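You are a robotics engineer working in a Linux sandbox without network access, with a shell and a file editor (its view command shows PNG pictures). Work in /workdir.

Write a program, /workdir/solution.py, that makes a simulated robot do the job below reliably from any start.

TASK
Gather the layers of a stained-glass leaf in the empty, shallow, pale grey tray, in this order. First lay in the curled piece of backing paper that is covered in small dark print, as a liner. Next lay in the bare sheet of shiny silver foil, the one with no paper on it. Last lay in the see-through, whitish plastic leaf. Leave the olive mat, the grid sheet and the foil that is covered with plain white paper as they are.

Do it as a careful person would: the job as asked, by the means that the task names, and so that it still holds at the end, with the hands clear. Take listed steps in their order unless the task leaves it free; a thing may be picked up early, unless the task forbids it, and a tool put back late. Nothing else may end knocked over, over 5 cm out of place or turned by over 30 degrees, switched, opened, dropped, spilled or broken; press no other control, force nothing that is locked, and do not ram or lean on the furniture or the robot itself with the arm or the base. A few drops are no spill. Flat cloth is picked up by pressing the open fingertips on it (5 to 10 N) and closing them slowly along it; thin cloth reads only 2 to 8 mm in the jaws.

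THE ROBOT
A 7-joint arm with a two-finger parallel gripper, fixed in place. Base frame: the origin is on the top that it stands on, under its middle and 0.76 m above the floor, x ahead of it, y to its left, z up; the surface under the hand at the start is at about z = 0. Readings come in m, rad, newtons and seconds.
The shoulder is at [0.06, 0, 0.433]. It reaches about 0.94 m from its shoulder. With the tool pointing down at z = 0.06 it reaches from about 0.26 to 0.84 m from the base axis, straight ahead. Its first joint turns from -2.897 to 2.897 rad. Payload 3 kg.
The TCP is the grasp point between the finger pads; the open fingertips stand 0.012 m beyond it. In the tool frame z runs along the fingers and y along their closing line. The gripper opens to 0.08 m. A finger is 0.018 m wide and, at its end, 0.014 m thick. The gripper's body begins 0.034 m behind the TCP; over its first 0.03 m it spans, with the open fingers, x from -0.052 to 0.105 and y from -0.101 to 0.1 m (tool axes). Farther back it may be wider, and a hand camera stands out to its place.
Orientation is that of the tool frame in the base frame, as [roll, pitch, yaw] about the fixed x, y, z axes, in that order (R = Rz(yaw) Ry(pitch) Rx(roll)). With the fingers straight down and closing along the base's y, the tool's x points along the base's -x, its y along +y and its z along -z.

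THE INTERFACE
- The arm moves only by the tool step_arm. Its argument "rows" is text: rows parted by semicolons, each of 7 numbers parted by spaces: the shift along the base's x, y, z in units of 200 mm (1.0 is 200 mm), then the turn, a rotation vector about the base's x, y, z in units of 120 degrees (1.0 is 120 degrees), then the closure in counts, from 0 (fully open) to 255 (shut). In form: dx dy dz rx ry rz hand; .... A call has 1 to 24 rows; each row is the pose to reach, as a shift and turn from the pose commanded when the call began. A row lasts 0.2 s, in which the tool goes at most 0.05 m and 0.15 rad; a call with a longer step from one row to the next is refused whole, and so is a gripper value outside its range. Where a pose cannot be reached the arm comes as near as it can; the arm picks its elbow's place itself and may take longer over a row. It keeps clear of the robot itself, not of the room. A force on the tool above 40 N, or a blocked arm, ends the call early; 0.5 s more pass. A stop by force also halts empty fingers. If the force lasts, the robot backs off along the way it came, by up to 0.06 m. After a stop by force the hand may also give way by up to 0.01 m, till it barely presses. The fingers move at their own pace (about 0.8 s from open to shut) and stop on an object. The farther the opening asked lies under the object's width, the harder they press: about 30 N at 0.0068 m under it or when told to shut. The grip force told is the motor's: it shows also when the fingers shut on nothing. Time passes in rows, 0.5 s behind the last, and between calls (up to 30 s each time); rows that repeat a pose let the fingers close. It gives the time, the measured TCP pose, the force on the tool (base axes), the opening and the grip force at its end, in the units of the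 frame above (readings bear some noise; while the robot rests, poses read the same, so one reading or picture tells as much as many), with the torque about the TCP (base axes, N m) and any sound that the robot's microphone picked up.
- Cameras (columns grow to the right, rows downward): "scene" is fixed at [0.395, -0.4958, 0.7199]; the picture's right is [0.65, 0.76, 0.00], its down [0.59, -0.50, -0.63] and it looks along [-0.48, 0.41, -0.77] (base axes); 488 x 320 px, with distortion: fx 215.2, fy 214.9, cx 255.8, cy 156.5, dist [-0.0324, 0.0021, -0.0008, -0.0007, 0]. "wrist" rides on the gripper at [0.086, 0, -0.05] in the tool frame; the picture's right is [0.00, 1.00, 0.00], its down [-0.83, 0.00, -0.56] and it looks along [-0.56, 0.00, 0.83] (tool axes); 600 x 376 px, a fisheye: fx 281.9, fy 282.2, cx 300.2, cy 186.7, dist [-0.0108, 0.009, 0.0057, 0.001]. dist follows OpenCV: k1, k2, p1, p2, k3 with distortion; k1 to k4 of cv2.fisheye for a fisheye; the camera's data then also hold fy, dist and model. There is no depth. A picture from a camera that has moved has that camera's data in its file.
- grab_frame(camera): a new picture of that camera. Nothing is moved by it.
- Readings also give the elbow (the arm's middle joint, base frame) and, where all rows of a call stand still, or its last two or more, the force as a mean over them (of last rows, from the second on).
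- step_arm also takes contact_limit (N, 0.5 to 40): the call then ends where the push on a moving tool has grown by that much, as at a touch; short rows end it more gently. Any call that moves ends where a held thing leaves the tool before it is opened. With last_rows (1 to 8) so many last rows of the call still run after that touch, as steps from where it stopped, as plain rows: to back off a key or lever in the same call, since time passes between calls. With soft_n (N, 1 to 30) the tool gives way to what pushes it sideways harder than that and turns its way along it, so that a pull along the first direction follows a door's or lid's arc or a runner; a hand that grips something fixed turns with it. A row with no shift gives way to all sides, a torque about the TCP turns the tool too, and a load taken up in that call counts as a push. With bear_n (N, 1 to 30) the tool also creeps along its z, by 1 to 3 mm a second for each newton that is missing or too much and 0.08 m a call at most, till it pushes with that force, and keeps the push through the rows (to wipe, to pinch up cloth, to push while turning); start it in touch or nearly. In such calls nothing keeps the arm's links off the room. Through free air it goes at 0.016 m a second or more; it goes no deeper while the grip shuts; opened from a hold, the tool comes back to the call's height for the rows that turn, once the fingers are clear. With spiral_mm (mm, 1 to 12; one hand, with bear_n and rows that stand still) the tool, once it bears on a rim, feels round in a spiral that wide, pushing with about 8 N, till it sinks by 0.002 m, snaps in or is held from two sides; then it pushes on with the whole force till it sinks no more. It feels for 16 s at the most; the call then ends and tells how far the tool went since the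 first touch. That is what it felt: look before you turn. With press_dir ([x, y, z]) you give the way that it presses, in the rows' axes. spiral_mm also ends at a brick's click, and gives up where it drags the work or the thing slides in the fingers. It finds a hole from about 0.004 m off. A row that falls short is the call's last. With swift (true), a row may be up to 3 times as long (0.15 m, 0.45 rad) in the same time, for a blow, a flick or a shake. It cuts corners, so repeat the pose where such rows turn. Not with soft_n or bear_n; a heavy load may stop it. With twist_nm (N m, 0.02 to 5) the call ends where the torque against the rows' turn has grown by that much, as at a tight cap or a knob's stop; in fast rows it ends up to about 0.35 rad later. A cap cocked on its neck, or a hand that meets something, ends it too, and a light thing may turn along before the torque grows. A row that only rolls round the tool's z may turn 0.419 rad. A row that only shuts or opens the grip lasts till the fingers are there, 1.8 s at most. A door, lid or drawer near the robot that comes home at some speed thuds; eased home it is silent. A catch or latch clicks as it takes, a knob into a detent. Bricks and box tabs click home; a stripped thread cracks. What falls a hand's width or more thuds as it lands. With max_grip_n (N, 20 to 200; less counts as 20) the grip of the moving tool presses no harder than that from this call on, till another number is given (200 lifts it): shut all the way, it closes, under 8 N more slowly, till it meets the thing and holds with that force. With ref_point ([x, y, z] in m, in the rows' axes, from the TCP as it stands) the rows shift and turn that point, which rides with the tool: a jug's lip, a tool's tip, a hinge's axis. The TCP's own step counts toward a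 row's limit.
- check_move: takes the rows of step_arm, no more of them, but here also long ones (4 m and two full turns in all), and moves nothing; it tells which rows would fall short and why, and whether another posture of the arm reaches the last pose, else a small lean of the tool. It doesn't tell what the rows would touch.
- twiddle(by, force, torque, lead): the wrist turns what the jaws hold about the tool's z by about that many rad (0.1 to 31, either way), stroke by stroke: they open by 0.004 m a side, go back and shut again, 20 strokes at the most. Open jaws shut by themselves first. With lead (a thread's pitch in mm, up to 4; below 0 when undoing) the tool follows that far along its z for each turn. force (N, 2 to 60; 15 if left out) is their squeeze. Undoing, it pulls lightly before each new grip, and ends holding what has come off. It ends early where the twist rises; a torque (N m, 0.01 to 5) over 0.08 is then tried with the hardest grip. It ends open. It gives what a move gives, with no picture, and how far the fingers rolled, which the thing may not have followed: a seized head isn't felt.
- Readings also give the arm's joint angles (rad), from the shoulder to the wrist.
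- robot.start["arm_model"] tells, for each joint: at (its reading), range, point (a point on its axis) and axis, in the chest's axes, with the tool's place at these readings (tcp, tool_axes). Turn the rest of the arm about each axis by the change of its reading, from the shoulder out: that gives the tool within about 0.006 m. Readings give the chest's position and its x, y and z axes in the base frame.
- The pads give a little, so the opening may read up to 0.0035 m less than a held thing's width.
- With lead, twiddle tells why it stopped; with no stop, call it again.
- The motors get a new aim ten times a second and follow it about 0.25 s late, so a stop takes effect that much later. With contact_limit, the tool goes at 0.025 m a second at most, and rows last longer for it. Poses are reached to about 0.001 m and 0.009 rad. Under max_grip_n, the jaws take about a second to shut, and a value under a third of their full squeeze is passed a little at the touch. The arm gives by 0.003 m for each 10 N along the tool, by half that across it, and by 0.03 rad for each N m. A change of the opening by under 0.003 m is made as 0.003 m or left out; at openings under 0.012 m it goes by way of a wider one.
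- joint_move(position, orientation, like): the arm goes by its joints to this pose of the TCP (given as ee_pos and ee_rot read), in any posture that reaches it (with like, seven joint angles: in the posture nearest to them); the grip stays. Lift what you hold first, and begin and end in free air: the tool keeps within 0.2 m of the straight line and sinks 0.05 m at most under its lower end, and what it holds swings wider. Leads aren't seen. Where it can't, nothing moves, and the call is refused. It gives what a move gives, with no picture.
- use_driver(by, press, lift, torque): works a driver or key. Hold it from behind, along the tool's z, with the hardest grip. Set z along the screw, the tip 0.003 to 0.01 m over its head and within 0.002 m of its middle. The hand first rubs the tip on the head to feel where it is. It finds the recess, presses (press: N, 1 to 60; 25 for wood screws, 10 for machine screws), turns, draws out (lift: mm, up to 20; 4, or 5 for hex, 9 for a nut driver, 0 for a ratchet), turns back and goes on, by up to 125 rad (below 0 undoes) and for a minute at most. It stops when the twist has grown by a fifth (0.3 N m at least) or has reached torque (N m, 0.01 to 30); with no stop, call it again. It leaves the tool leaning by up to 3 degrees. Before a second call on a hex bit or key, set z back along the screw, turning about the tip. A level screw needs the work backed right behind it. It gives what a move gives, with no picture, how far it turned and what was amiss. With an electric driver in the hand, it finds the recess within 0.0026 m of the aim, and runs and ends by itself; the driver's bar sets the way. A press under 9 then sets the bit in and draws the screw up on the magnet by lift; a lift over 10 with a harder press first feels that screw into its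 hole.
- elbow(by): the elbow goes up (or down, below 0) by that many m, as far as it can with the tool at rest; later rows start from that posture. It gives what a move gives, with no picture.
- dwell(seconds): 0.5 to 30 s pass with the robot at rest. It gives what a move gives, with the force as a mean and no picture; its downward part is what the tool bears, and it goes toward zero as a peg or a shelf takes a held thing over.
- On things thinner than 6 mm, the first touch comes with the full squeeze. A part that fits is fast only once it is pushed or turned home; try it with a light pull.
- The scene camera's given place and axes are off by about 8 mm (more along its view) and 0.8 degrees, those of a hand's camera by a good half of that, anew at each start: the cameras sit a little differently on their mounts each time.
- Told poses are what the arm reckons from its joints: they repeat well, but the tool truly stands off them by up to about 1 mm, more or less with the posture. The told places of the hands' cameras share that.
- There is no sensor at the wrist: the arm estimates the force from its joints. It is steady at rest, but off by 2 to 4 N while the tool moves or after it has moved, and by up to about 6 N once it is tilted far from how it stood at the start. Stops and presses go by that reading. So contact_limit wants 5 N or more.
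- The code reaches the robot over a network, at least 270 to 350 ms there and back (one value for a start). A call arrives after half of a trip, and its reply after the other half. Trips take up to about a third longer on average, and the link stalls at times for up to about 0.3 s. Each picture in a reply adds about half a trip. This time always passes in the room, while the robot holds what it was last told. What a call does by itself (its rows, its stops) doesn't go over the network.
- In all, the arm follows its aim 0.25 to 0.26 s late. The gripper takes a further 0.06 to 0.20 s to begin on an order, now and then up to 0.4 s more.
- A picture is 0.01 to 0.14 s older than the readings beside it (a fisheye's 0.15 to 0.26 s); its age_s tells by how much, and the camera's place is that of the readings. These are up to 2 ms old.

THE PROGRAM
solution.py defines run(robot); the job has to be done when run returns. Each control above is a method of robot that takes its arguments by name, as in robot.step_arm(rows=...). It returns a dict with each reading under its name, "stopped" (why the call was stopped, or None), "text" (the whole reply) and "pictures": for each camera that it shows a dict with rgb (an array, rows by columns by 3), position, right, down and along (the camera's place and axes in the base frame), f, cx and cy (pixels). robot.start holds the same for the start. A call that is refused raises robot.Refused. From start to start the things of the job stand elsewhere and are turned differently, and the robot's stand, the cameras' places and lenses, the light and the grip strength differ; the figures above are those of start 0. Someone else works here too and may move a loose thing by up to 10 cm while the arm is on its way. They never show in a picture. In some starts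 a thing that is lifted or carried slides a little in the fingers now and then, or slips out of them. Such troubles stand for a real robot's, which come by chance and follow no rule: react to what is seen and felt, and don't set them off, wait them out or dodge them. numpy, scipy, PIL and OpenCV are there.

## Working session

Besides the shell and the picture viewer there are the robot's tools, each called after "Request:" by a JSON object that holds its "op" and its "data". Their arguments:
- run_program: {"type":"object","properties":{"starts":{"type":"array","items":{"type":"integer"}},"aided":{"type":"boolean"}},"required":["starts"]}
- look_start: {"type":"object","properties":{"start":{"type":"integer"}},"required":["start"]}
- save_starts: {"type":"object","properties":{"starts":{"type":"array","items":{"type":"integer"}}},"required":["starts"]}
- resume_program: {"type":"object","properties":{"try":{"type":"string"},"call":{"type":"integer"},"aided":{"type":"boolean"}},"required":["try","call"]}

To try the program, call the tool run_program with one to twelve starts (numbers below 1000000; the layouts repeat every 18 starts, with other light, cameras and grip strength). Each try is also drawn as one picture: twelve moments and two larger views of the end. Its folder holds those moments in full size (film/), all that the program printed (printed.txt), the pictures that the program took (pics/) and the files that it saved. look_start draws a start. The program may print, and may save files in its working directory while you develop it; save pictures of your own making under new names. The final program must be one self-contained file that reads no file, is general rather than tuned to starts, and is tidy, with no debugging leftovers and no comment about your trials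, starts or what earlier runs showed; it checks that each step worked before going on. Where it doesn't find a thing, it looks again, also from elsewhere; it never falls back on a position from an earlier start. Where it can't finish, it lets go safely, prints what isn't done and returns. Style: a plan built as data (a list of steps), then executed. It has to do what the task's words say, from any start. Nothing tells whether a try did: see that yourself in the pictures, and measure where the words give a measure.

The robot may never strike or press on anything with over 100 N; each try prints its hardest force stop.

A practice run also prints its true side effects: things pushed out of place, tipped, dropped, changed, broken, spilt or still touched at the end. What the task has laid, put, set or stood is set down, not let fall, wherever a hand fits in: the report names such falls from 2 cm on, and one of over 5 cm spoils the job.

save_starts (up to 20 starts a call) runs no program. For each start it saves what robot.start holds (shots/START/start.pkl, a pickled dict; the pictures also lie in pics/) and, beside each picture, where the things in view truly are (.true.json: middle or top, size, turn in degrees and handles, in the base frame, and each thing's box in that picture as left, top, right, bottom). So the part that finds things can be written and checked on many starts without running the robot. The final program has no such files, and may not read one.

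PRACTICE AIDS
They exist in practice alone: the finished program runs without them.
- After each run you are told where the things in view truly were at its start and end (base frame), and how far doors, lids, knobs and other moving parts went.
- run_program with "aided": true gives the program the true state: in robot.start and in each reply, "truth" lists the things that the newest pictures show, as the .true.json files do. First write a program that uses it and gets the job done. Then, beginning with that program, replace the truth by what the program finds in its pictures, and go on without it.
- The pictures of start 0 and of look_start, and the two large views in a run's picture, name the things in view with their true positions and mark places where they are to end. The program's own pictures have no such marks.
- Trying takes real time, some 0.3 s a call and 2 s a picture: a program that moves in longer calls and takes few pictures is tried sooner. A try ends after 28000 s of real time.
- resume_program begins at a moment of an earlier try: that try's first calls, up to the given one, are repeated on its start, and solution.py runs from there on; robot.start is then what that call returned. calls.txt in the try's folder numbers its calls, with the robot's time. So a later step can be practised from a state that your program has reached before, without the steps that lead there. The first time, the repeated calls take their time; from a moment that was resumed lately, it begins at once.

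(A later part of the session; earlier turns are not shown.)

Request:
{"op": "run_program", "data": {"starts": [22,34,35,26,28,29,30,31], "aided": true}}

```text
start 22: the program ran to its end; ended at 154 s after 97 calls; force stops 1, the hardest at 40 N; side effects: none; picture: runs/016_start22/film.png
truly, at the start (base frame, m): printed backing paper middle [0.248, 0.165, 0.004], its own corners [[0.239, 0.118, 0.01], [0.307, 0.119, 0.001], [0.306, 0.213, 0.0], [0.237, 0.212, 0.01]], 77% lying open; marker tray middle [0.195, 0.565, 0.011], turned 175.0 degrees; flat foil piece middle [0.53, 0.1, 0.0], its own corners [[0.464, 0.045, 0.0], [0.603, 0.055, 0.0], [0.596, 0.155, 0.0], [0.457, 0.145, 0.0]], 100% lying open; uncolored acetate leaf middle [0.085, 0.402, 0.0], its own corners [[0.051, 0.393, 0.0], [0.095, 0.367, 0.0], [0.114, 0.41, 0.0], [0.077, 0.436, 0.0]], 100% lying open; alcohol spray bottle trigger middle [0.419, 0.59, 0.18], turned to -0.0 degrees (shut 0.0, open 20.0); lid middle [0.34, 0.59, 0.066], turned 0.0 degrees; bone folder middle [0.213, 0.39, 0.003], turned 8.0 degrees; bead jar middle [0.34, 0.59, 0.034], turned 0.0 degrees; fine tip cap middle [0.369, 0.385, 0.007], turned 176.0 degrees; fine tip cap middle [0.347, 0.35, 0.008], turned 28.0 degrees; alcohol spray bottle middle [0.45, 0.59, 0.112], turned 0.0 degrees; fine tip cap middle [0.387, 0.386, 0.007], turned 9.0 degrees; pen pot middle [0.0, 0.585, 0.049], turned 0.0 degrees; marker middle [0.363, 0.308, 0.008], turned 176.0 degrees; marker middle [0.334, 0.274, 0.008], turned 5.0 degrees; marker middle [0.399, 0.31, 0.007], turned 9.0 degrees
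truly, at the end (base frame, m): printed backing paper middle [0.153, 0.553, 0.007], its own corners [[0.196, 0.521, 0.004], [0.204, 0.609, 0.004], [0.11, 0.616, 0.004], [0.109, 0.547, 0.005]], 78% lying open; marker tray middle [0.195, 0.565, 0.011], turned 175.0 degrees; flat foil piece middle [0.169, 0.589, 0.01], its own corners [[0.102, 0.551, 0.03], [0.227, 0.53, 0.008], [0.241, 0.627, 0.007], [0.11, 0.646, 0.017]], 100% lying open; uncolored acetate leaf middle [0.172, 0.572, 0.007], its own corners [[0.139, 0.563, 0.007], [0.183, 0.538, 0.007], [0.201, 0.581, 0.006], [0.164, 0.606, 0.007]], 100% lying open; lid middle [0.34, 0.59, 0.066], turned 0.0 degrees; bead jar middle [0.34, 0.59, 0.034], turned 0.0 degrees; bone folder middle [0.213, 0.39, 0.003], turned 8.0 degrees; alcohol spray bottle trigger middle [0.419, 0.59, 0.18], turned to -0.0 degrees (shut 0.0, open 20.0); pen pot middle [0.0, 0.585, 0.049], turned 0.0 degrees; alcohol spray bottle middle [0.45, 0.59, 0.112], turned 0.0 degrees; fine tip cap middle [0.369, 0.385, 0.007], turned 176.0 degrees; fine tip cap middle [0.349, 0.355, 0.008], turned 69.0 degrees; fine tip cap middle [0.387, 0.386, 0.007], turned 9.0 degrees; glue bottle middle [-0.1, 0.6, 0.088], turned 0.0 degrees; marker middle [0.363, 0.308, 0.008], turned 176.0 degrees; marker middle [0.335, 0.279, 0.008], turned 41.0 degrees
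truly, parts that move: alcohol spray bottle trigger turns from 0 (shut) to 20 (open) degrees: -0 at the start, -0 to -0 on the way, -0 at the end

start 34: the program ran to its end; ended at 189 s after 110 calls; force stops 1, the hardest at 40 N; side effects: none; picture: runs/016_start34/film.png
truly, at the start (base frame, m): printed backing paper middle [0.248, 0.115, 0.004], its own corners [[0.239, 0.068, 0.01], [0.307, 0.069, 0.001], [0.306, 0.163, 0.0], [0.237, 0.162, 0.01]], 77% lying open; marker tray middle [0.184, 0.495, 0.011], turned 83.0 degrees; flat foil piece middle [0.53, 0.05, 0.0], its own corners [[0.464, -0.005, 0.0], [0.603, 0.005, 0.0], [0.596, 0.105, 0.0], [0.457, 0.095, 0.0]], 100% lying open; uncolored acetate leaf middle [0.085, 0.352, 0.0], its own corners [[0.051, 0.343, 0.0], [0.095, 0.317, 0.0], [0.114, 0.36, 0.0], [0.077, 0.386, 0.0]], 100% lying open; pen pot middle [0.0, 0.535, 0.049], turned 0.0 degrees; glue bottle middle [-0.1, 0.55, 0.088], turned 0.0 degrees; bone folder middle [0.213, 0.34, 0.003], turned 8.0 degrees; glue stick middle [-0.17, 0.56, 0.049], turned 0.0 degrees; pencil middle [-0.12, 0.35, 0.004], turned 80.0 degrees; lid middle [0.34, 0.54, 0.066], turned 0.0 degrees; bead jar middle [0.34, 0.54, 0.034], turned 0.0 degrees; alcohol spray bottle trigger middle [0.419, 0.54, 0.18], turned to -0.0 degrees (shut 0.0, open 20.0); eraser middle [-0.17, 0.235, 0.006], turned 15.0 degrees; grid paper sheet middle [0.148, 0.15, 0.0], its own corners [[-0.068, 0.01, 0.0], [0.364, 0.01, 0.0], [0.364, 0.29, 0.0], [-0.068, 0.29, 0.0]], 100% lying open; white backing paper middle [0.141, 0.145, 0.003], its own corners [[0.08, 0.084, 0.001], [0.171, 0.13, 0.018], [0.207, 0.205, 0.007], [0.06, 0.172, 0.001]], 95% lying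 open; fine tip cap middle [0.347, 0.3, 0.008], turned 28.0 degrees
truly, at the end (base frame, m): printed backing paper middle [0.148, 0.481, 0.007], its own corners [[0.194, 0.449, 0.004], [0.196, 0.54, 0.004], [0.102, 0.542, 0.004], [0.105, 0.473, 0.004]], 78% lying open; marker tray middle [0.184, 0.495, 0.011], turned 83.0 degrees; flat foil piece middle [0.174, 0.522, 0.011], its own corners [[0.104, 0.487, 0.015], [0.229, 0.464, 0.017], [0.24, 0.562, 0.009], [0.125, 0.581, 0.013]], 98% lying open; uncolored acetate leaf middle [0.167, 0.505, 0.016], its own corners [[0.135, 0.495, 0.009], [0.179, 0.471, 0.016], [0.196, 0.515, 0.02], [0.158, 0.538, 0.016]], 100% lying open; lid middle [0.34, 0.54, 0.066], turned 0.0 degrees; bone folder middle [0.213, 0.34, 0.003], turned 8.0 degrees; bead jar middle [0.34, 0.54, 0.034], turned 0.0 degrees; pen pot middle [0.0, 0.535, 0.049], turned 0.0 degrees; alcohol spray bottle trigger middle [0.419, 0.54, 0.18], turned to -0.0 degrees (shut 0.0, open 20.0); fine tip cap middle [0.369, 0.335, 0.007], turned 176.0 degrees; fine tip cap middle [0.346, 0.301, 0.008], turned 42.0 degrees; fine tip cap middle [0.387, 0.336, 0.007], turned 9.0 degrees; alcohol spray bottle middle [0.45, 0.54, 0.112], turned 0.0 degrees; glue bottle middle [-0.1, 0.55, 0.088], turned 0.0 degrees; marker middle [0.363, 0.258, 0.008], turned 176.0 degrees; marker middle [0.335, 0.225, 0.008], turned -8.0 degrees
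truly, parts that move: alcohol spray bottle trigger turns from 0 (shut) to 20 (open) degrees: -0 at the start, -0 to -0 on the way, -0 at the end

start 35: the program ran to its end; ended at 124 s after 83 calls; force stops 0; side effects: none; picture: runs/016_start35/film.png
truly, at the start (base frame, m): printed backing paper middle [0.298, 0.115, 0.004], its own corners [[0.289, 0.068, 0.01], [0.357, 0.069, 0.001], [0.356, 0.163, 0.0], [0.287, 0.162, 0.01]], 77% lying open; marker tray middle [0.243, 0.524, 0.011], turned -89.0 degrees; flat foil piece middle [0.58, 0.05, 0.0], its own corners [[0.514, -0.005, 0.0], [0.653, 0.005, 0.0], [0.646, 0.105, 0.0], [0.507, 0.095, 0.0]], 100% lying open; uncolored acetate leaf middle [0.135, 0.352, 0.0], its own corners [[0.101, 0.343, 0.0], [0.145, 0.317, 0.0], [0.164, 0.36, 0.0], [0.127, 0.386, 0.0]], 100% lying open; glue bottle middle [-0.05, 0.55, 0.088], turned 0.0 degrees; glue stick middle [-0.12, 0.56, 0.049], turned 0.0 degrees; embossing folder cover middle [-0.3, 0.372, 0.049], turned to -0.0 degrees (shut 0.0, open 99.0); press bed middle [-0.3, 0.375, 0.04], slid to 0.0 (shut 0.0, open 0.23); tape dispenser middle [-0.27, 0.545, 0.036], turned 0.0 degrees; pencil middle [-0.07, 0.35, 0.004], turned 80.0 degrees; pen pot middle [0.05, 0.535, 0.049], turned 0.0 degrees; press roller middle [-0.415, 0.375, 0.071], turned to 0.0 degrees (shut 0.0, open 360.0); eraser middle [-0.12, 0.235, 0.006], turned 15.0 degrees; embossing press middle [-0.415, 0.375, 0.059], turned 0.0 degrees; tall glass middle [-0.1, 0.544, 0.725], turned -6.0 degrees; thread spool middle [0.032, 0.552, 0.672], turned 10.0 degrees
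truly, at the end (base frame, m): printed backing paper middle [0.211, 0.508, 0.007], its own corners [[0.261, 0.485, 0.005], [0.249, 0.574, 0.004], [0.156, 0.56, 0.004], [0.169, 0.493, 0.004]], 77% lying open; marker tray middle [0.243, 0.524, 0.011], turned -89.0 degrees; flat foil piece middle [0.22, 0.548, 0.011], its own corners [[0.196, 0.49, 0.012], [0.287, 0.521, 0.012], [0.258, 0.614, 0.01], [0.183, 0.559, 0.046]], 83% lying open; uncolored acetate leaf middle [0.225, 0.534, 0.014], its own corners [[0.193, 0.523, 0.022], [0.238, 0.5, 0.018], [0.252, 0.543, 0.005], [0.213, 0.566, 0.01]], 100% lying open; lid middle [0.39, 0.54, 0.066], turned 0.0 degrees; bead jar middle [0.39, 0.54, 0.034], turned 0.0 degrees; alcohol spray bottle trigger middle [0.469, 0.54, 0.18], turned to -0.0 degrees (shut 0.0, open 20.0); pen pot middle [0.05, 0.535, 0.049], turned 0.0 degrees; bone folder middle [0.263, 0.34, 0.003], turned 8.0 degrees; alcohol spray bottle middle [0.5, 0.54, 0.112], turned 0.0 degrees; fine tip cap middle [0.419, 0.335, 0.007], turned 176.0 degrees; fine tip cap middle [0.397, 0.3, 0.008], turned 84.0 degrees; fine tip cap middle [0.437, 0.336, 0.007], turned 9.0 degrees; glue bottle middle [-0.05, 0.55, 0.088], turned 0.0 degrees; marker middle [0.413, 0.258, 0.008], turned 176.0 degrees; marker middle [0.384, 0.224, 0.008], turned 88.0 degrees
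truly, parts that move: embossing folder cover turns from 0 (shut) to 99 (open) degrees: -0 at the start, -0 to -0 on the way, -0 at the end; press bed slides from 0 (shut) to 230 (open) mm: 0 at the start, 0 to 0 on the way, 0 at the end; press roller turns from 0 (shut) to 360 (open) degrees: 0 at the start, 0 to 0 on the way, 0 at the end; stapler arm turns from 0 (shut) to 9 (open) degrees: -0 at the start, -0 to -0 on the way, -0 at the end; alcohol spray bottle trigger turns from 0 (shut) to 20 (open) degrees: -0 at the start, -0 to -0 on the way, -0 at the end

start 26: the program ran to its end; ended at 181 s after 102 calls; force stops 1, the hardest at 40 N; side effects: none; picture: runs/016_start26/film.png
truly, at the start (base frame, m): printed backing paper middle [0.298, 0.165, 0.004], its own corners [[0.289, 0.118, 0.01], [0.357, 0.119, 0.001], [0.356, 0.213, 0.0], [0.287, 0.212, 0.01]], 77% lying open; marker tray middle [0.204, 0.536, 0.011], turned 96.0 degrees; flat foil piece middle [0.58, 0.1, 0.0], its own corners [[0.514, 0.045, 0.0], [0.653, 0.055, 0.0], [0.646, 0.155, 0.0], [0.507, 0.145, 0.0]], 100% lying open; uncolored acetate leaf middle [0.135, 0.402, 0.0], its own corners [[0.101, 0.393, 0.0], [0.145, 0.367, 0.0], [0.164, 0.41, 0.0], [0.127, 0.436, 0.0]], 100% lying open; sponge middle [0.575, 0.435, 0.016]; card with a powdered leaf middle [0.585, 0.275, 0.0], its own corners [[0.635, 0.199, 0.0], [0.64, 0.347, 0.0], [0.535, 0.351, 0.0], [0.53, 0.203, 0.0]], 100% lying open; fine tip cap middle [0.47, 0.338, 0.007], turned -176.0 degrees; heat tool switch middle [0.758, 0.329, 0.047], turned to -12.0 degrees (shut -12.0, open 12.0); marker middle [0.475, 0.261, 0.007], turned -176.0 degrees; marker middle [0.449, 0.31, 0.007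], turned 9.0 degrees; brush tip cap middle [0.457, 0.265, 0.007], turned 9.0 degrees; fine tip cap middle [0.437, 0.386, 0.007], turned 9.0 degrees; heat tool middle [0.761, 0.346, 0.025], turned -100.0 degrees; brush tip cap middle [0.478, 0.216, 0.007], turned -176.0 degrees; marker middle [0.413, 0.308, 0.008], turned 176.0 degrees; fine tip cap middle [0.419, 0.385, 0.007], turned 176.0 degrees
truly, at the end (base frame, m): printed backing paper middle [0.185, 0.526, 0.007], its own corners [[0.235, 0.501, 0.005], [0.225, 0.591, 0.004], [0.131, 0.58, 0.004], [0.143, 0.512, 0.004]], 78% lying open; marker tray middle [0.204, 0.541, 0.011], turned 95.0 degrees; flat foil piece middle [0.182, 0.565, 0.008], its own corners [[0.119, 0.514, 0.006], [0.251, 0.518, 0.01], [0.246, 0.617, 0.008], [0.114, 0.61, 0.016]], 100% lying open; uncolored acetate leaf middle [0.184, 0.543, 0.011], its own corners [[0.153, 0.529, 0.009], [0.2, 0.511, 0.01], [0.21, 0.556, 0.006], [0.171, 0.574, 0.014]], 100% lying open; pen pot middle [0.05, 0.585, 0.049], turned 0.0 degrees; bone folder middle [0.263, 0.39, 0.003], turned 8.0 degrees; lid middle [0.39, 0.59, 0.066], turned 0.0 degrees; bead jar middle [0.39, 0.59, 0.034], turned 0.0 degrees; alcohol spray bottle trigger middle [0.469, 0.59, 0.18], turned to -0.0 degrees (shut 0.0, open 20.0); glue bottle middle [-0.05, 0.6, 0.088], turned 0.0 degrees; fine tip cap middle [0.419, 0.385, 0.007], turned 176.0 degrees; fine tip cap middle [0.397, 0.35, 0.008], turned 88.0 degrees; fine tip cap middle [0.437, 0.386, 0.007], turned 9.0 degrees; alcohol spray bottle middle [0.5, 0.59, 0.112], turned 0.0 degrees; marker middle [0.413, 0.308, 0.008], turned 176.0 degrees; marker middle [0.384, 0.274, 0.008], turned 114.0 degrees
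truly, parts that move: heat tool switch turns from -12 (shut) to 12 (open) degrees: -12 at the start, -12 to -12 on the way, -12 at the end; alcohol spray bottle trigger turns from 0 (shut) to 20 (open) degrees: -0 at the start, -0 to -0 on the way, -0 at the end

start 28: the program ran to its end; ended at 139 s after 87 calls; force stops 0; side effects: none; picture: runs/016_start28/film.png
truly, at the start (base frame, m): printed backing paper middle [0.298, 0.165, 0.004], its own corners [[0.289, 0.118, 0.01], [0.357, 0.119, 0.001], [0.356, 0.213, 0.0], [0.287, 0.212, 0.01]], 77% lying open; marker tray middle [0.243, 0.528, 0.011], turned -88.0 degrees; flat foil piece middle [0.58, 0.1, 0.0], its own corners [[0.514, 0.045, 0.0], [0.653, 0.055, 0.0], [0.646, 0.155, 0.0], [0.507, 0.145, 0.0]], 100% lying open; uncolored acetate leaf middle [0.135, 0.402, 0.0], its own corners [[0.101, 0.393, 0.0], [0.145, 0.367, 0.0], [0.164, 0.41, 0.0], [0.127, 0.436, 0.0]], 100% lying open; fine tip cap middle [0.397, 0.35, 0.008], turned 28.0 degrees; bone folder middle [0.263, 0.39, 0.003], turned 8.0 degrees; fine tip cap middle [0.419, 0.385, 0.007], turned 176.0 degrees; marker middle [0.413, 0.308, 0.008], turned 176.0 degrees; alcohol spray bottle trigger middle [0.469, 0.59, 0.18], turned to -0.0 degrees (shut 0.0, open 20.0); marker middle [0.384, 0.274, 0.008], turned 5.0 degrees; fine tip cap middle [0.437, 0.386, 0.007], turned 9.0 degrees; marker middle [0.449, 0.31, 0.007], turned 9.0 degrees; brush tip cap middle [0.41, 0.263, 0.008], turned 176.0 degrees; fine tip cap middle [0.47, 0.338, 0.007], turned -176.0 degrees; brush tip cap middle [0.377, 0.229, 0.008], turned -23.0 degrees; lid middle [0.39, 0.59, 0.066], turned 0.0 degrees
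truly, at the end (base frame, m): printed backing paper middle [0.219, 0.515, 0.007], its own corners [[0.27, 0.492, 0.005], [0.256, 0.581, 0.004], [0.163, 0.567, 0.004], [0.177, 0.5, 0.004]], 77% lying open; marker tray middle [0.254, 0.532, 0.011], turned -84.0 degrees; flat foil piece middle [0.231, 0.554, 0.009], its own corners [[0.17, 0.501, 0.014], [0.3, 0.51, 0.02], [0.29, 0.609, 0.024], [0.16, 0.597, 0.007]], 100% lying open; uncolored acetate leaf middle [0.225, 0.537, 0.007], its own corners [[0.193, 0.525, 0.007], [0.238, 0.504, 0.007], [0.252, 0.549, 0.005], [0.213, 0.57, 0.007]], 100% lying open; lid middle [0.39, 0.59, 0.066], turned 0.0 degrees; bone folder middle [0.263, 0.39, 0.003], turned 8.0 degrees; bead jar middle [0.39, 0.59, 0.034], turned 0.0 degrees; alcohol spray bottle trigger middle [0.469, 0.59, 0.18], turned to -0.0 degrees (shut 0.0, open 20.0); pen pot middle [0.05, 0.585, 0.049], turned 0.0 degrees; fine tip cap middle [0.419, 0.385, 0.007], turned 176.0 degrees; fine tip cap middle [0.397, 0.35, 0.008], turned 86.0 degrees; fine tip cap middle [0.437, 0.386, 0.007], turned 9.0 degrees; alcohol spray bottle middle [0.5, 0.59, 0.112], turned 0.0 degrees; marker middle [0.413, 0.308, 0.008], turned 176.0 degrees; marker middle [0.384, 0.274, 0.008], turned 102.0 degrees; marker middle [0.449, 0.31, 0.007], turned 9.0 degrees
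truly, parts that move: alcohol spray bottle trigger turns from 0 (shut) to 20 (open) degrees: -0 at the start, -0 to -0 on the way, -0 at the end

start 29: the program ran to its end; ended at 122 s after 83 calls; force stops 0; side effects: none; picture: runs/016_start29/film.png
truly, at the start (base frame, m): printed backing paper middle [0.298, 0.165, 0.004], its own corners [[0.289, 0.118, 0.01], [0.357, 0.119, 0.001], [0.356, 0.213, 0.0], [0.287, 0.212, 0.01]], 77% lying open; marker tray middle [0.225, 0.525, 0.011], turned 102.0 degrees; flat foil piece middle [0.58, 0.1, 0.0], its own corners [[0.514, 0.045, 0.0], [0.653, 0.055, 0.0], [0.646, 0.155, 0.0], [0.507, 0.145, 0.0]], 100% lying open; uncolored acetate leaf middle [0.135, 0.402, 0.0], its own corners [[0.101, 0.393, 0.0], [0.145, 0.367, 0.0], [0.164, 0.41, 0.0], [0.127, 0.436, 0.0]], 100% lying open; bone folder middle [0.263, 0.39, 0.003], turned 8.0 degrees; grid paper sheet middle [0.198, 0.2, 0.0], its own corners [[-0.018, 0.06, 0.0], [0.414, 0.06, 0.0], [0.414, 0.34, 0.0], [-0.018, 0.34, 0.0]], 100% lying open; white backing paper middle [0.191, 0.195, 0.003], its own corners [[0.13, 0.134, 0.001], [0.221, 0.18, 0.018], [0.257, 0.255, 0.007], [0.11, 0.222, 0.001]], 95% lying open; crinkled foil piece middle [0.186, 0.184, 0.002], its own corners [[0.131, 0.123, 0.0], [0.243, 0.15, 0.004], [0.239, 0.244, 0.004], [0.115, 0.216, 0.001]], 100% lying open; marker middle [0.384, 0.274, 0.008], turned 5.0 degrees; fine tip cap middle [0.397, 0.35, 0.008], turned 28.0 degrees; silicone mat middle [0.233, 0.167, 0.001], its own corners [[0.184, 0.074, 0.001], [0.326, 0.118, 0.001], [0.283, 0.26, 0.001], [0.14, 0.216, 0.001]], 100% lying open; marker middle [0.413, 0.308, 0.008], turned 176.0 degrees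; brush tip cap middle [0.377, 0.229, 0.008], turned -23.0 degrees; fine tip cap middle [0.419, 0.385, 0.007], turned 176.0 degrees; brush tip cap middle [0.41, 0.263, 0.008], turned 176.0 degrees; fine tip cap middle [0.437, 0.386, 0.007], turned 9.0 degrees
truly, at the end (base frame, m): printed backing paper middle [0.205, 0.509, 0.007], its own corners [[0.258, 0.494, 0.005], [0.231, 0.581, 0.004], [0.142, 0.552, 0.004], [0.166, 0.488, 0.004]], 78% lying open; marker tray middle [0.236, 0.529, 0.011], turned 106.0 degrees; flat foil piece middle [0.209, 0.552, 0.008], its own corners [[0.159, 0.489, 0.016], [0.286, 0.521, 0.014], [0.26, 0.617, 0.01], [0.131, 0.581, 0.007]], 100% lying open; uncolored acetate leaf middle [0.204, 0.532, 0.009], its own corners [[0.171, 0.521, 0.009], [0.216, 0.499, 0.008], [0.232, 0.543, 0.007], [0.193, 0.565, 0.01]], 100% lying open; bone folder middle [0.263, 0.39, 0.003], turned 8.0 degrees; lid middle [0.39, 0.59, 0.066], turned 0.0 degrees; pen pot middle [0.05, 0.585, 0.049], turned 0.0 degrees; bead jar middle [0.39, 0.59, 0.034], turned 0.0 degrees; alcohol spray bottle trigger middle [0.469, 0.59, 0.18], turned to -0.0 degrees (shut 0.0, open 20.0); fine tip cap middle [0.419, 0.385, 0.007], turned 176.0 degrees; fine tip cap middle [0.397, 0.35, 0.008], turned 83.0 degrees; fine tip cap middle [0.437, 0.386, 0.007], turned 9.0 degrees; alcohol spray bottle middle [0.5, 0.59, 0.112], turned 0.0 degrees; glue bottle middle [-0.05, 0.6, 0.088], turned 0.0 degrees; marker middle [0.413, 0.308, 0.008], turned 176.0 degrees; marker middle [0.384, 0.274, 0.008], turned 93.0 degrees
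truly, parts that move: alcohol spray bottle trigger turns from 0 (shut) to 20 (open) degrees: -0 at the start, -0 to -0 on the way, -0 at the end

start 30: the program ran to its end; ended at 138 s after 87 calls; force stops 1, the hardest at 40 N; side effects: none; picture: runs/016_start30/film.png
truly, at the start (base frame, m): printed backing paper middle [0.298, 0.165, 0.004], its own corners [[0.289, 0.118, 0.01], [0.357, 0.119, 0.001], [0.356, 0.213, 0.0], [0.287, 0.212, 0.01]], 77% lying open; marker tray middle [0.236, 0.533, 0.011], turned -91.0 degrees; flat foil piece middle [0.58, 0.1, 0.0], its own corners [[0.514, 0.045, 0.0], [0.653, 0.055, 0.0], [0.646, 0.155, 0.0], [0.507, 0.145, 0.0]], 100% lying open; uncolored acetate leaf middle [0.135, 0.402, 0.0], its own corners [[0.101, 0.393, 0.0], [0.145, 0.367, 0.0], [0.164, 0.41, 0.0], [0.127, 0.436, 0.0]], 100% lying open; glue bottle middle [-0.05, 0.6, 0.088], turned 0.0 degrees; pen pot middle [0.05, 0.585, 0.049], turned 0.0 degrees; glue stick middle [-0.12, 0.61, 0.049], turned 0.0 degrees; pencil middle [-0.07, 0.4, 0.004], turned 80.0 degrees; tape dispenser middle [-0.27, 0.595, 0.036], turned 0.0 degrees; embossing folder cover middle [-0.3, 0.422, 0.049], turned to -0.0 degrees (shut 0.0, open 99.0); press bed middle [-0.3, 0.425, 0.04], slid to 0.0 (shut 0.0, open 0.23); eraser middle [-0.12, 0.285, 0.006], turned 15.0 degrees; thread spool middle [0.032, 0.602, 0.672], turned 10.0 degrees; bone folder middle [0.263, 0.39, 0.003], turned 8.0 degrees; tall glass middle [-0.1, 0.594, 0.725], turned -6.0 degrees
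truly, at the end (base frame, m): printed backing paper middle [0.201, 0.516, 0.007], its own corners [[0.25, 0.493, 0.004], [0.243, 0.579, 0.004], [0.15, 0.572, 0.004], [0.158, 0.503, 0.004]], 77% lying open; marker tray middle [0.236, 0.533, 0.011], turned -91.0 degrees; flat foil piece middle [0.213, 0.557, 0.008], its own corners [[0.148, 0.513, 0.023], [0.275, 0.503, 0.009], [0.282, 0.601, 0.005], [0.15, 0.61, 0.016]], 100% lying open; uncolored acetate leaf middle [0.22, 0.54, 0.007], its own corners [[0.187, 0.529, 0.007], [0.232, 0.506, 0.007], [0.248, 0.55, 0.006], [0.209, 0.573, 0.007]], 100% lying open; lid middle [0.39, 0.59, 0.066], turned 0.0 degrees; bone folder middle [0.263, 0.39, 0.003], turned 8.0 degrees; bead jar middle [0.39, 0.59, 0.034], turned 0.0 degrees; pen pot middle [0.05, 0.585, 0.049], turned 0.0 degrees; alcohol spray bottle trigger middle [0.469, 0.59, 0.18], turned to -0.0 degrees (shut 0.0, open 20.0); fine tip cap middle [0.419, 0.385, 0.007], turned 176.0 degrees; fine tip cap middle [0.397, 0.35, 0.008], turned 28.0 degrees; fine tip cap middle [0.437, 0.386, 0.007], turned 9.0 degrees; alcohol spray bottle middle [0.5, 0.59, 0.112], turned 0.0 degrees; marker middle [0.413, 0.308, 0.008], turned 176.0 degrees; marker middle [0.384, 0.274, 0.008], turned 5.0 degrees; glue bottle middle [-0.05, 0.6, 0.088], turned 0.0 degrees
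truly, parts that move: embossing folder cover turns from 0 (shut) to 99 (open) degrees: -0 at the start, -0 to -0 on the way, -0 at the end; press bed slides from 0 (shut) to 230 (open) mm: 0 at the start, 0 to 0 on the way, 0 at the end; alcohol spray bottle trigger turns from 0 (shut) to 20 (open) degrees: -0 at the start, -0 to -0 on the way, -0 at the end

start 31: the program ran to its end; ended at 137 s after 87 calls; force stops 0; side effects: none; picture: runs/016_start31/film.png
truly, at the start (base frame, m): printed backing paper middle [0.298, 0.115, 0.004], its own corners [[0.289, 0.068, 0.01], [0.357, 0.069, 0.001], [0.356, 0.163, 0.0], [0.287, 0.162, 0.01]], 77% lying open; marker tray middle [0.215, 0.506, 0.011], turned 80.0 degrees; flat foil piece middle [0.58, 0.05, 0.0], its own corners [[0.514, -0.005, 0.0], [0.653, 0.005, 0.0], [0.646, 0.105, 0.0], [0.507, 0.095, 0.0]], 100% lying open; uncolored acetate leaf middle [0.135, 0.352, 0.0], its own corners [[0.101, 0.343, 0.0], [0.145, 0.317, 0.0], [0.164, 0.36, 0.0], [0.127, 0.386, 0.0]], 100% lying open; glue bottle middle [-0.05, 0.55, 0.088], turned 0.0 degrees; glue stick middle [-0.12, 0.56, 0.049], turned 0.0 degrees; pen pot middle [0.05, 0.535, 0.049], turned 0.0 degrees; pencil middle [-0.07, 0.35, 0.004], turned 80.0 degrees; tape dispenser middle [-0.27, 0.545, 0.036], turned 0.0 degrees; embossing folder cover middle [-0.3, 0.372, 0.049], turned to -0.0 degrees (shut 0.0, open 99.0); press bed middle [-0.3, 0.375, 0.04], slid to 0.0 (shut 0.0, open 0.23); eraser middle [-0.12, 0.235, 0.006], turned 15.0 degrees; embossing press middle [-0.415, 0.375, 0.059], turned 0.0 degrees; bone folder middle [0.263, 0.34, 0.003], turned 8.0 degrees; cream card middle [-0.105, 0.09, 0.0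], its own corners [[-0.05, 0.018, 0.0], [-0.055, 0.166, 0.0], [-0.16, 0.162, 0.0], [-0.155, 0.014, 0.0]], 100% lying open
truly, at the end (base frame, m): printed backing paper middle [0.195, 0.493, 0.007], its own corners [[0.24, 0.461, 0.005], [0.245, 0.551, 0.004], [0.151, 0.556, 0.004], [0.151, 0.487, 0.004]], 77% lying open; marker tray middle [0.215, 0.506, 0.011], turned 80.0 degrees; flat foil piece middle [0.216, 0.532, 0.007], its own corners [[0.143, 0.496, 0.004], [0.272, 0.47, 0.01], [0.29, 0.568, 0.011], [0.161, 0.592, 0.01]], 100% lying open; uncolored acetate leaf middle [0.199, 0.515, 0.01], its own corners [[0.168, 0.502, 0.006], [0.212, 0.481, 0.011], [0.226, 0.526, 0.008], [0.187, 0.547, 0.011]], 100% lying open; lid middle [0.39, 0.54, 0.066], turned 0.0 degrees; pen pot middle [0.05, 0.535, 0.049], turned 0.0 degrees; bone folder middle [0.263, 0.34, 0.003], turned 8.0 degrees; bead jar middle [0.39, 0.54, 0.034], turned 0.0 degrees; alcohol spray bottle trigger middle [0.469, 0.54, 0.18], turned to -0.0 degrees (shut 0.0, open 20.0); glue bottle middle [-0.05, 0.55, 0.088], turned 0.0 degrees; fine tip cap middle [0.419, 0.335, 0.007], turned 176.0 degrees; fine tip cap middle [0.397, 0.3, 0.008], turned -59.0 degrees; alcohol spray bottle middle [0.5, 0.54, 0.112], turned 0.0 degrees; fine tip cap middle [0.437, 0.336, 0.007], turned 9.0 degrees; marker middle [0.413, 0.258, 0.008], turned 176.0 degrees; marker middle [0.384, 0.224, 0.008], turned -72.0 degrees
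truly, parts that move: embossing folder cover turns from 0 (shut) to 99 (open) degrees: -0 at the start, -0 to -0 on the way, -0 at the end; press bed slides from 0 (shut) to 230 (open) mm: 0 at the start, 0 to 0 on the way, 0 at the end; alcohol spray bottle trigger turns from 0 (shut) to 20 (open) degrees: -0 at the start, -0 to -0 on the way, -0 at the end
```

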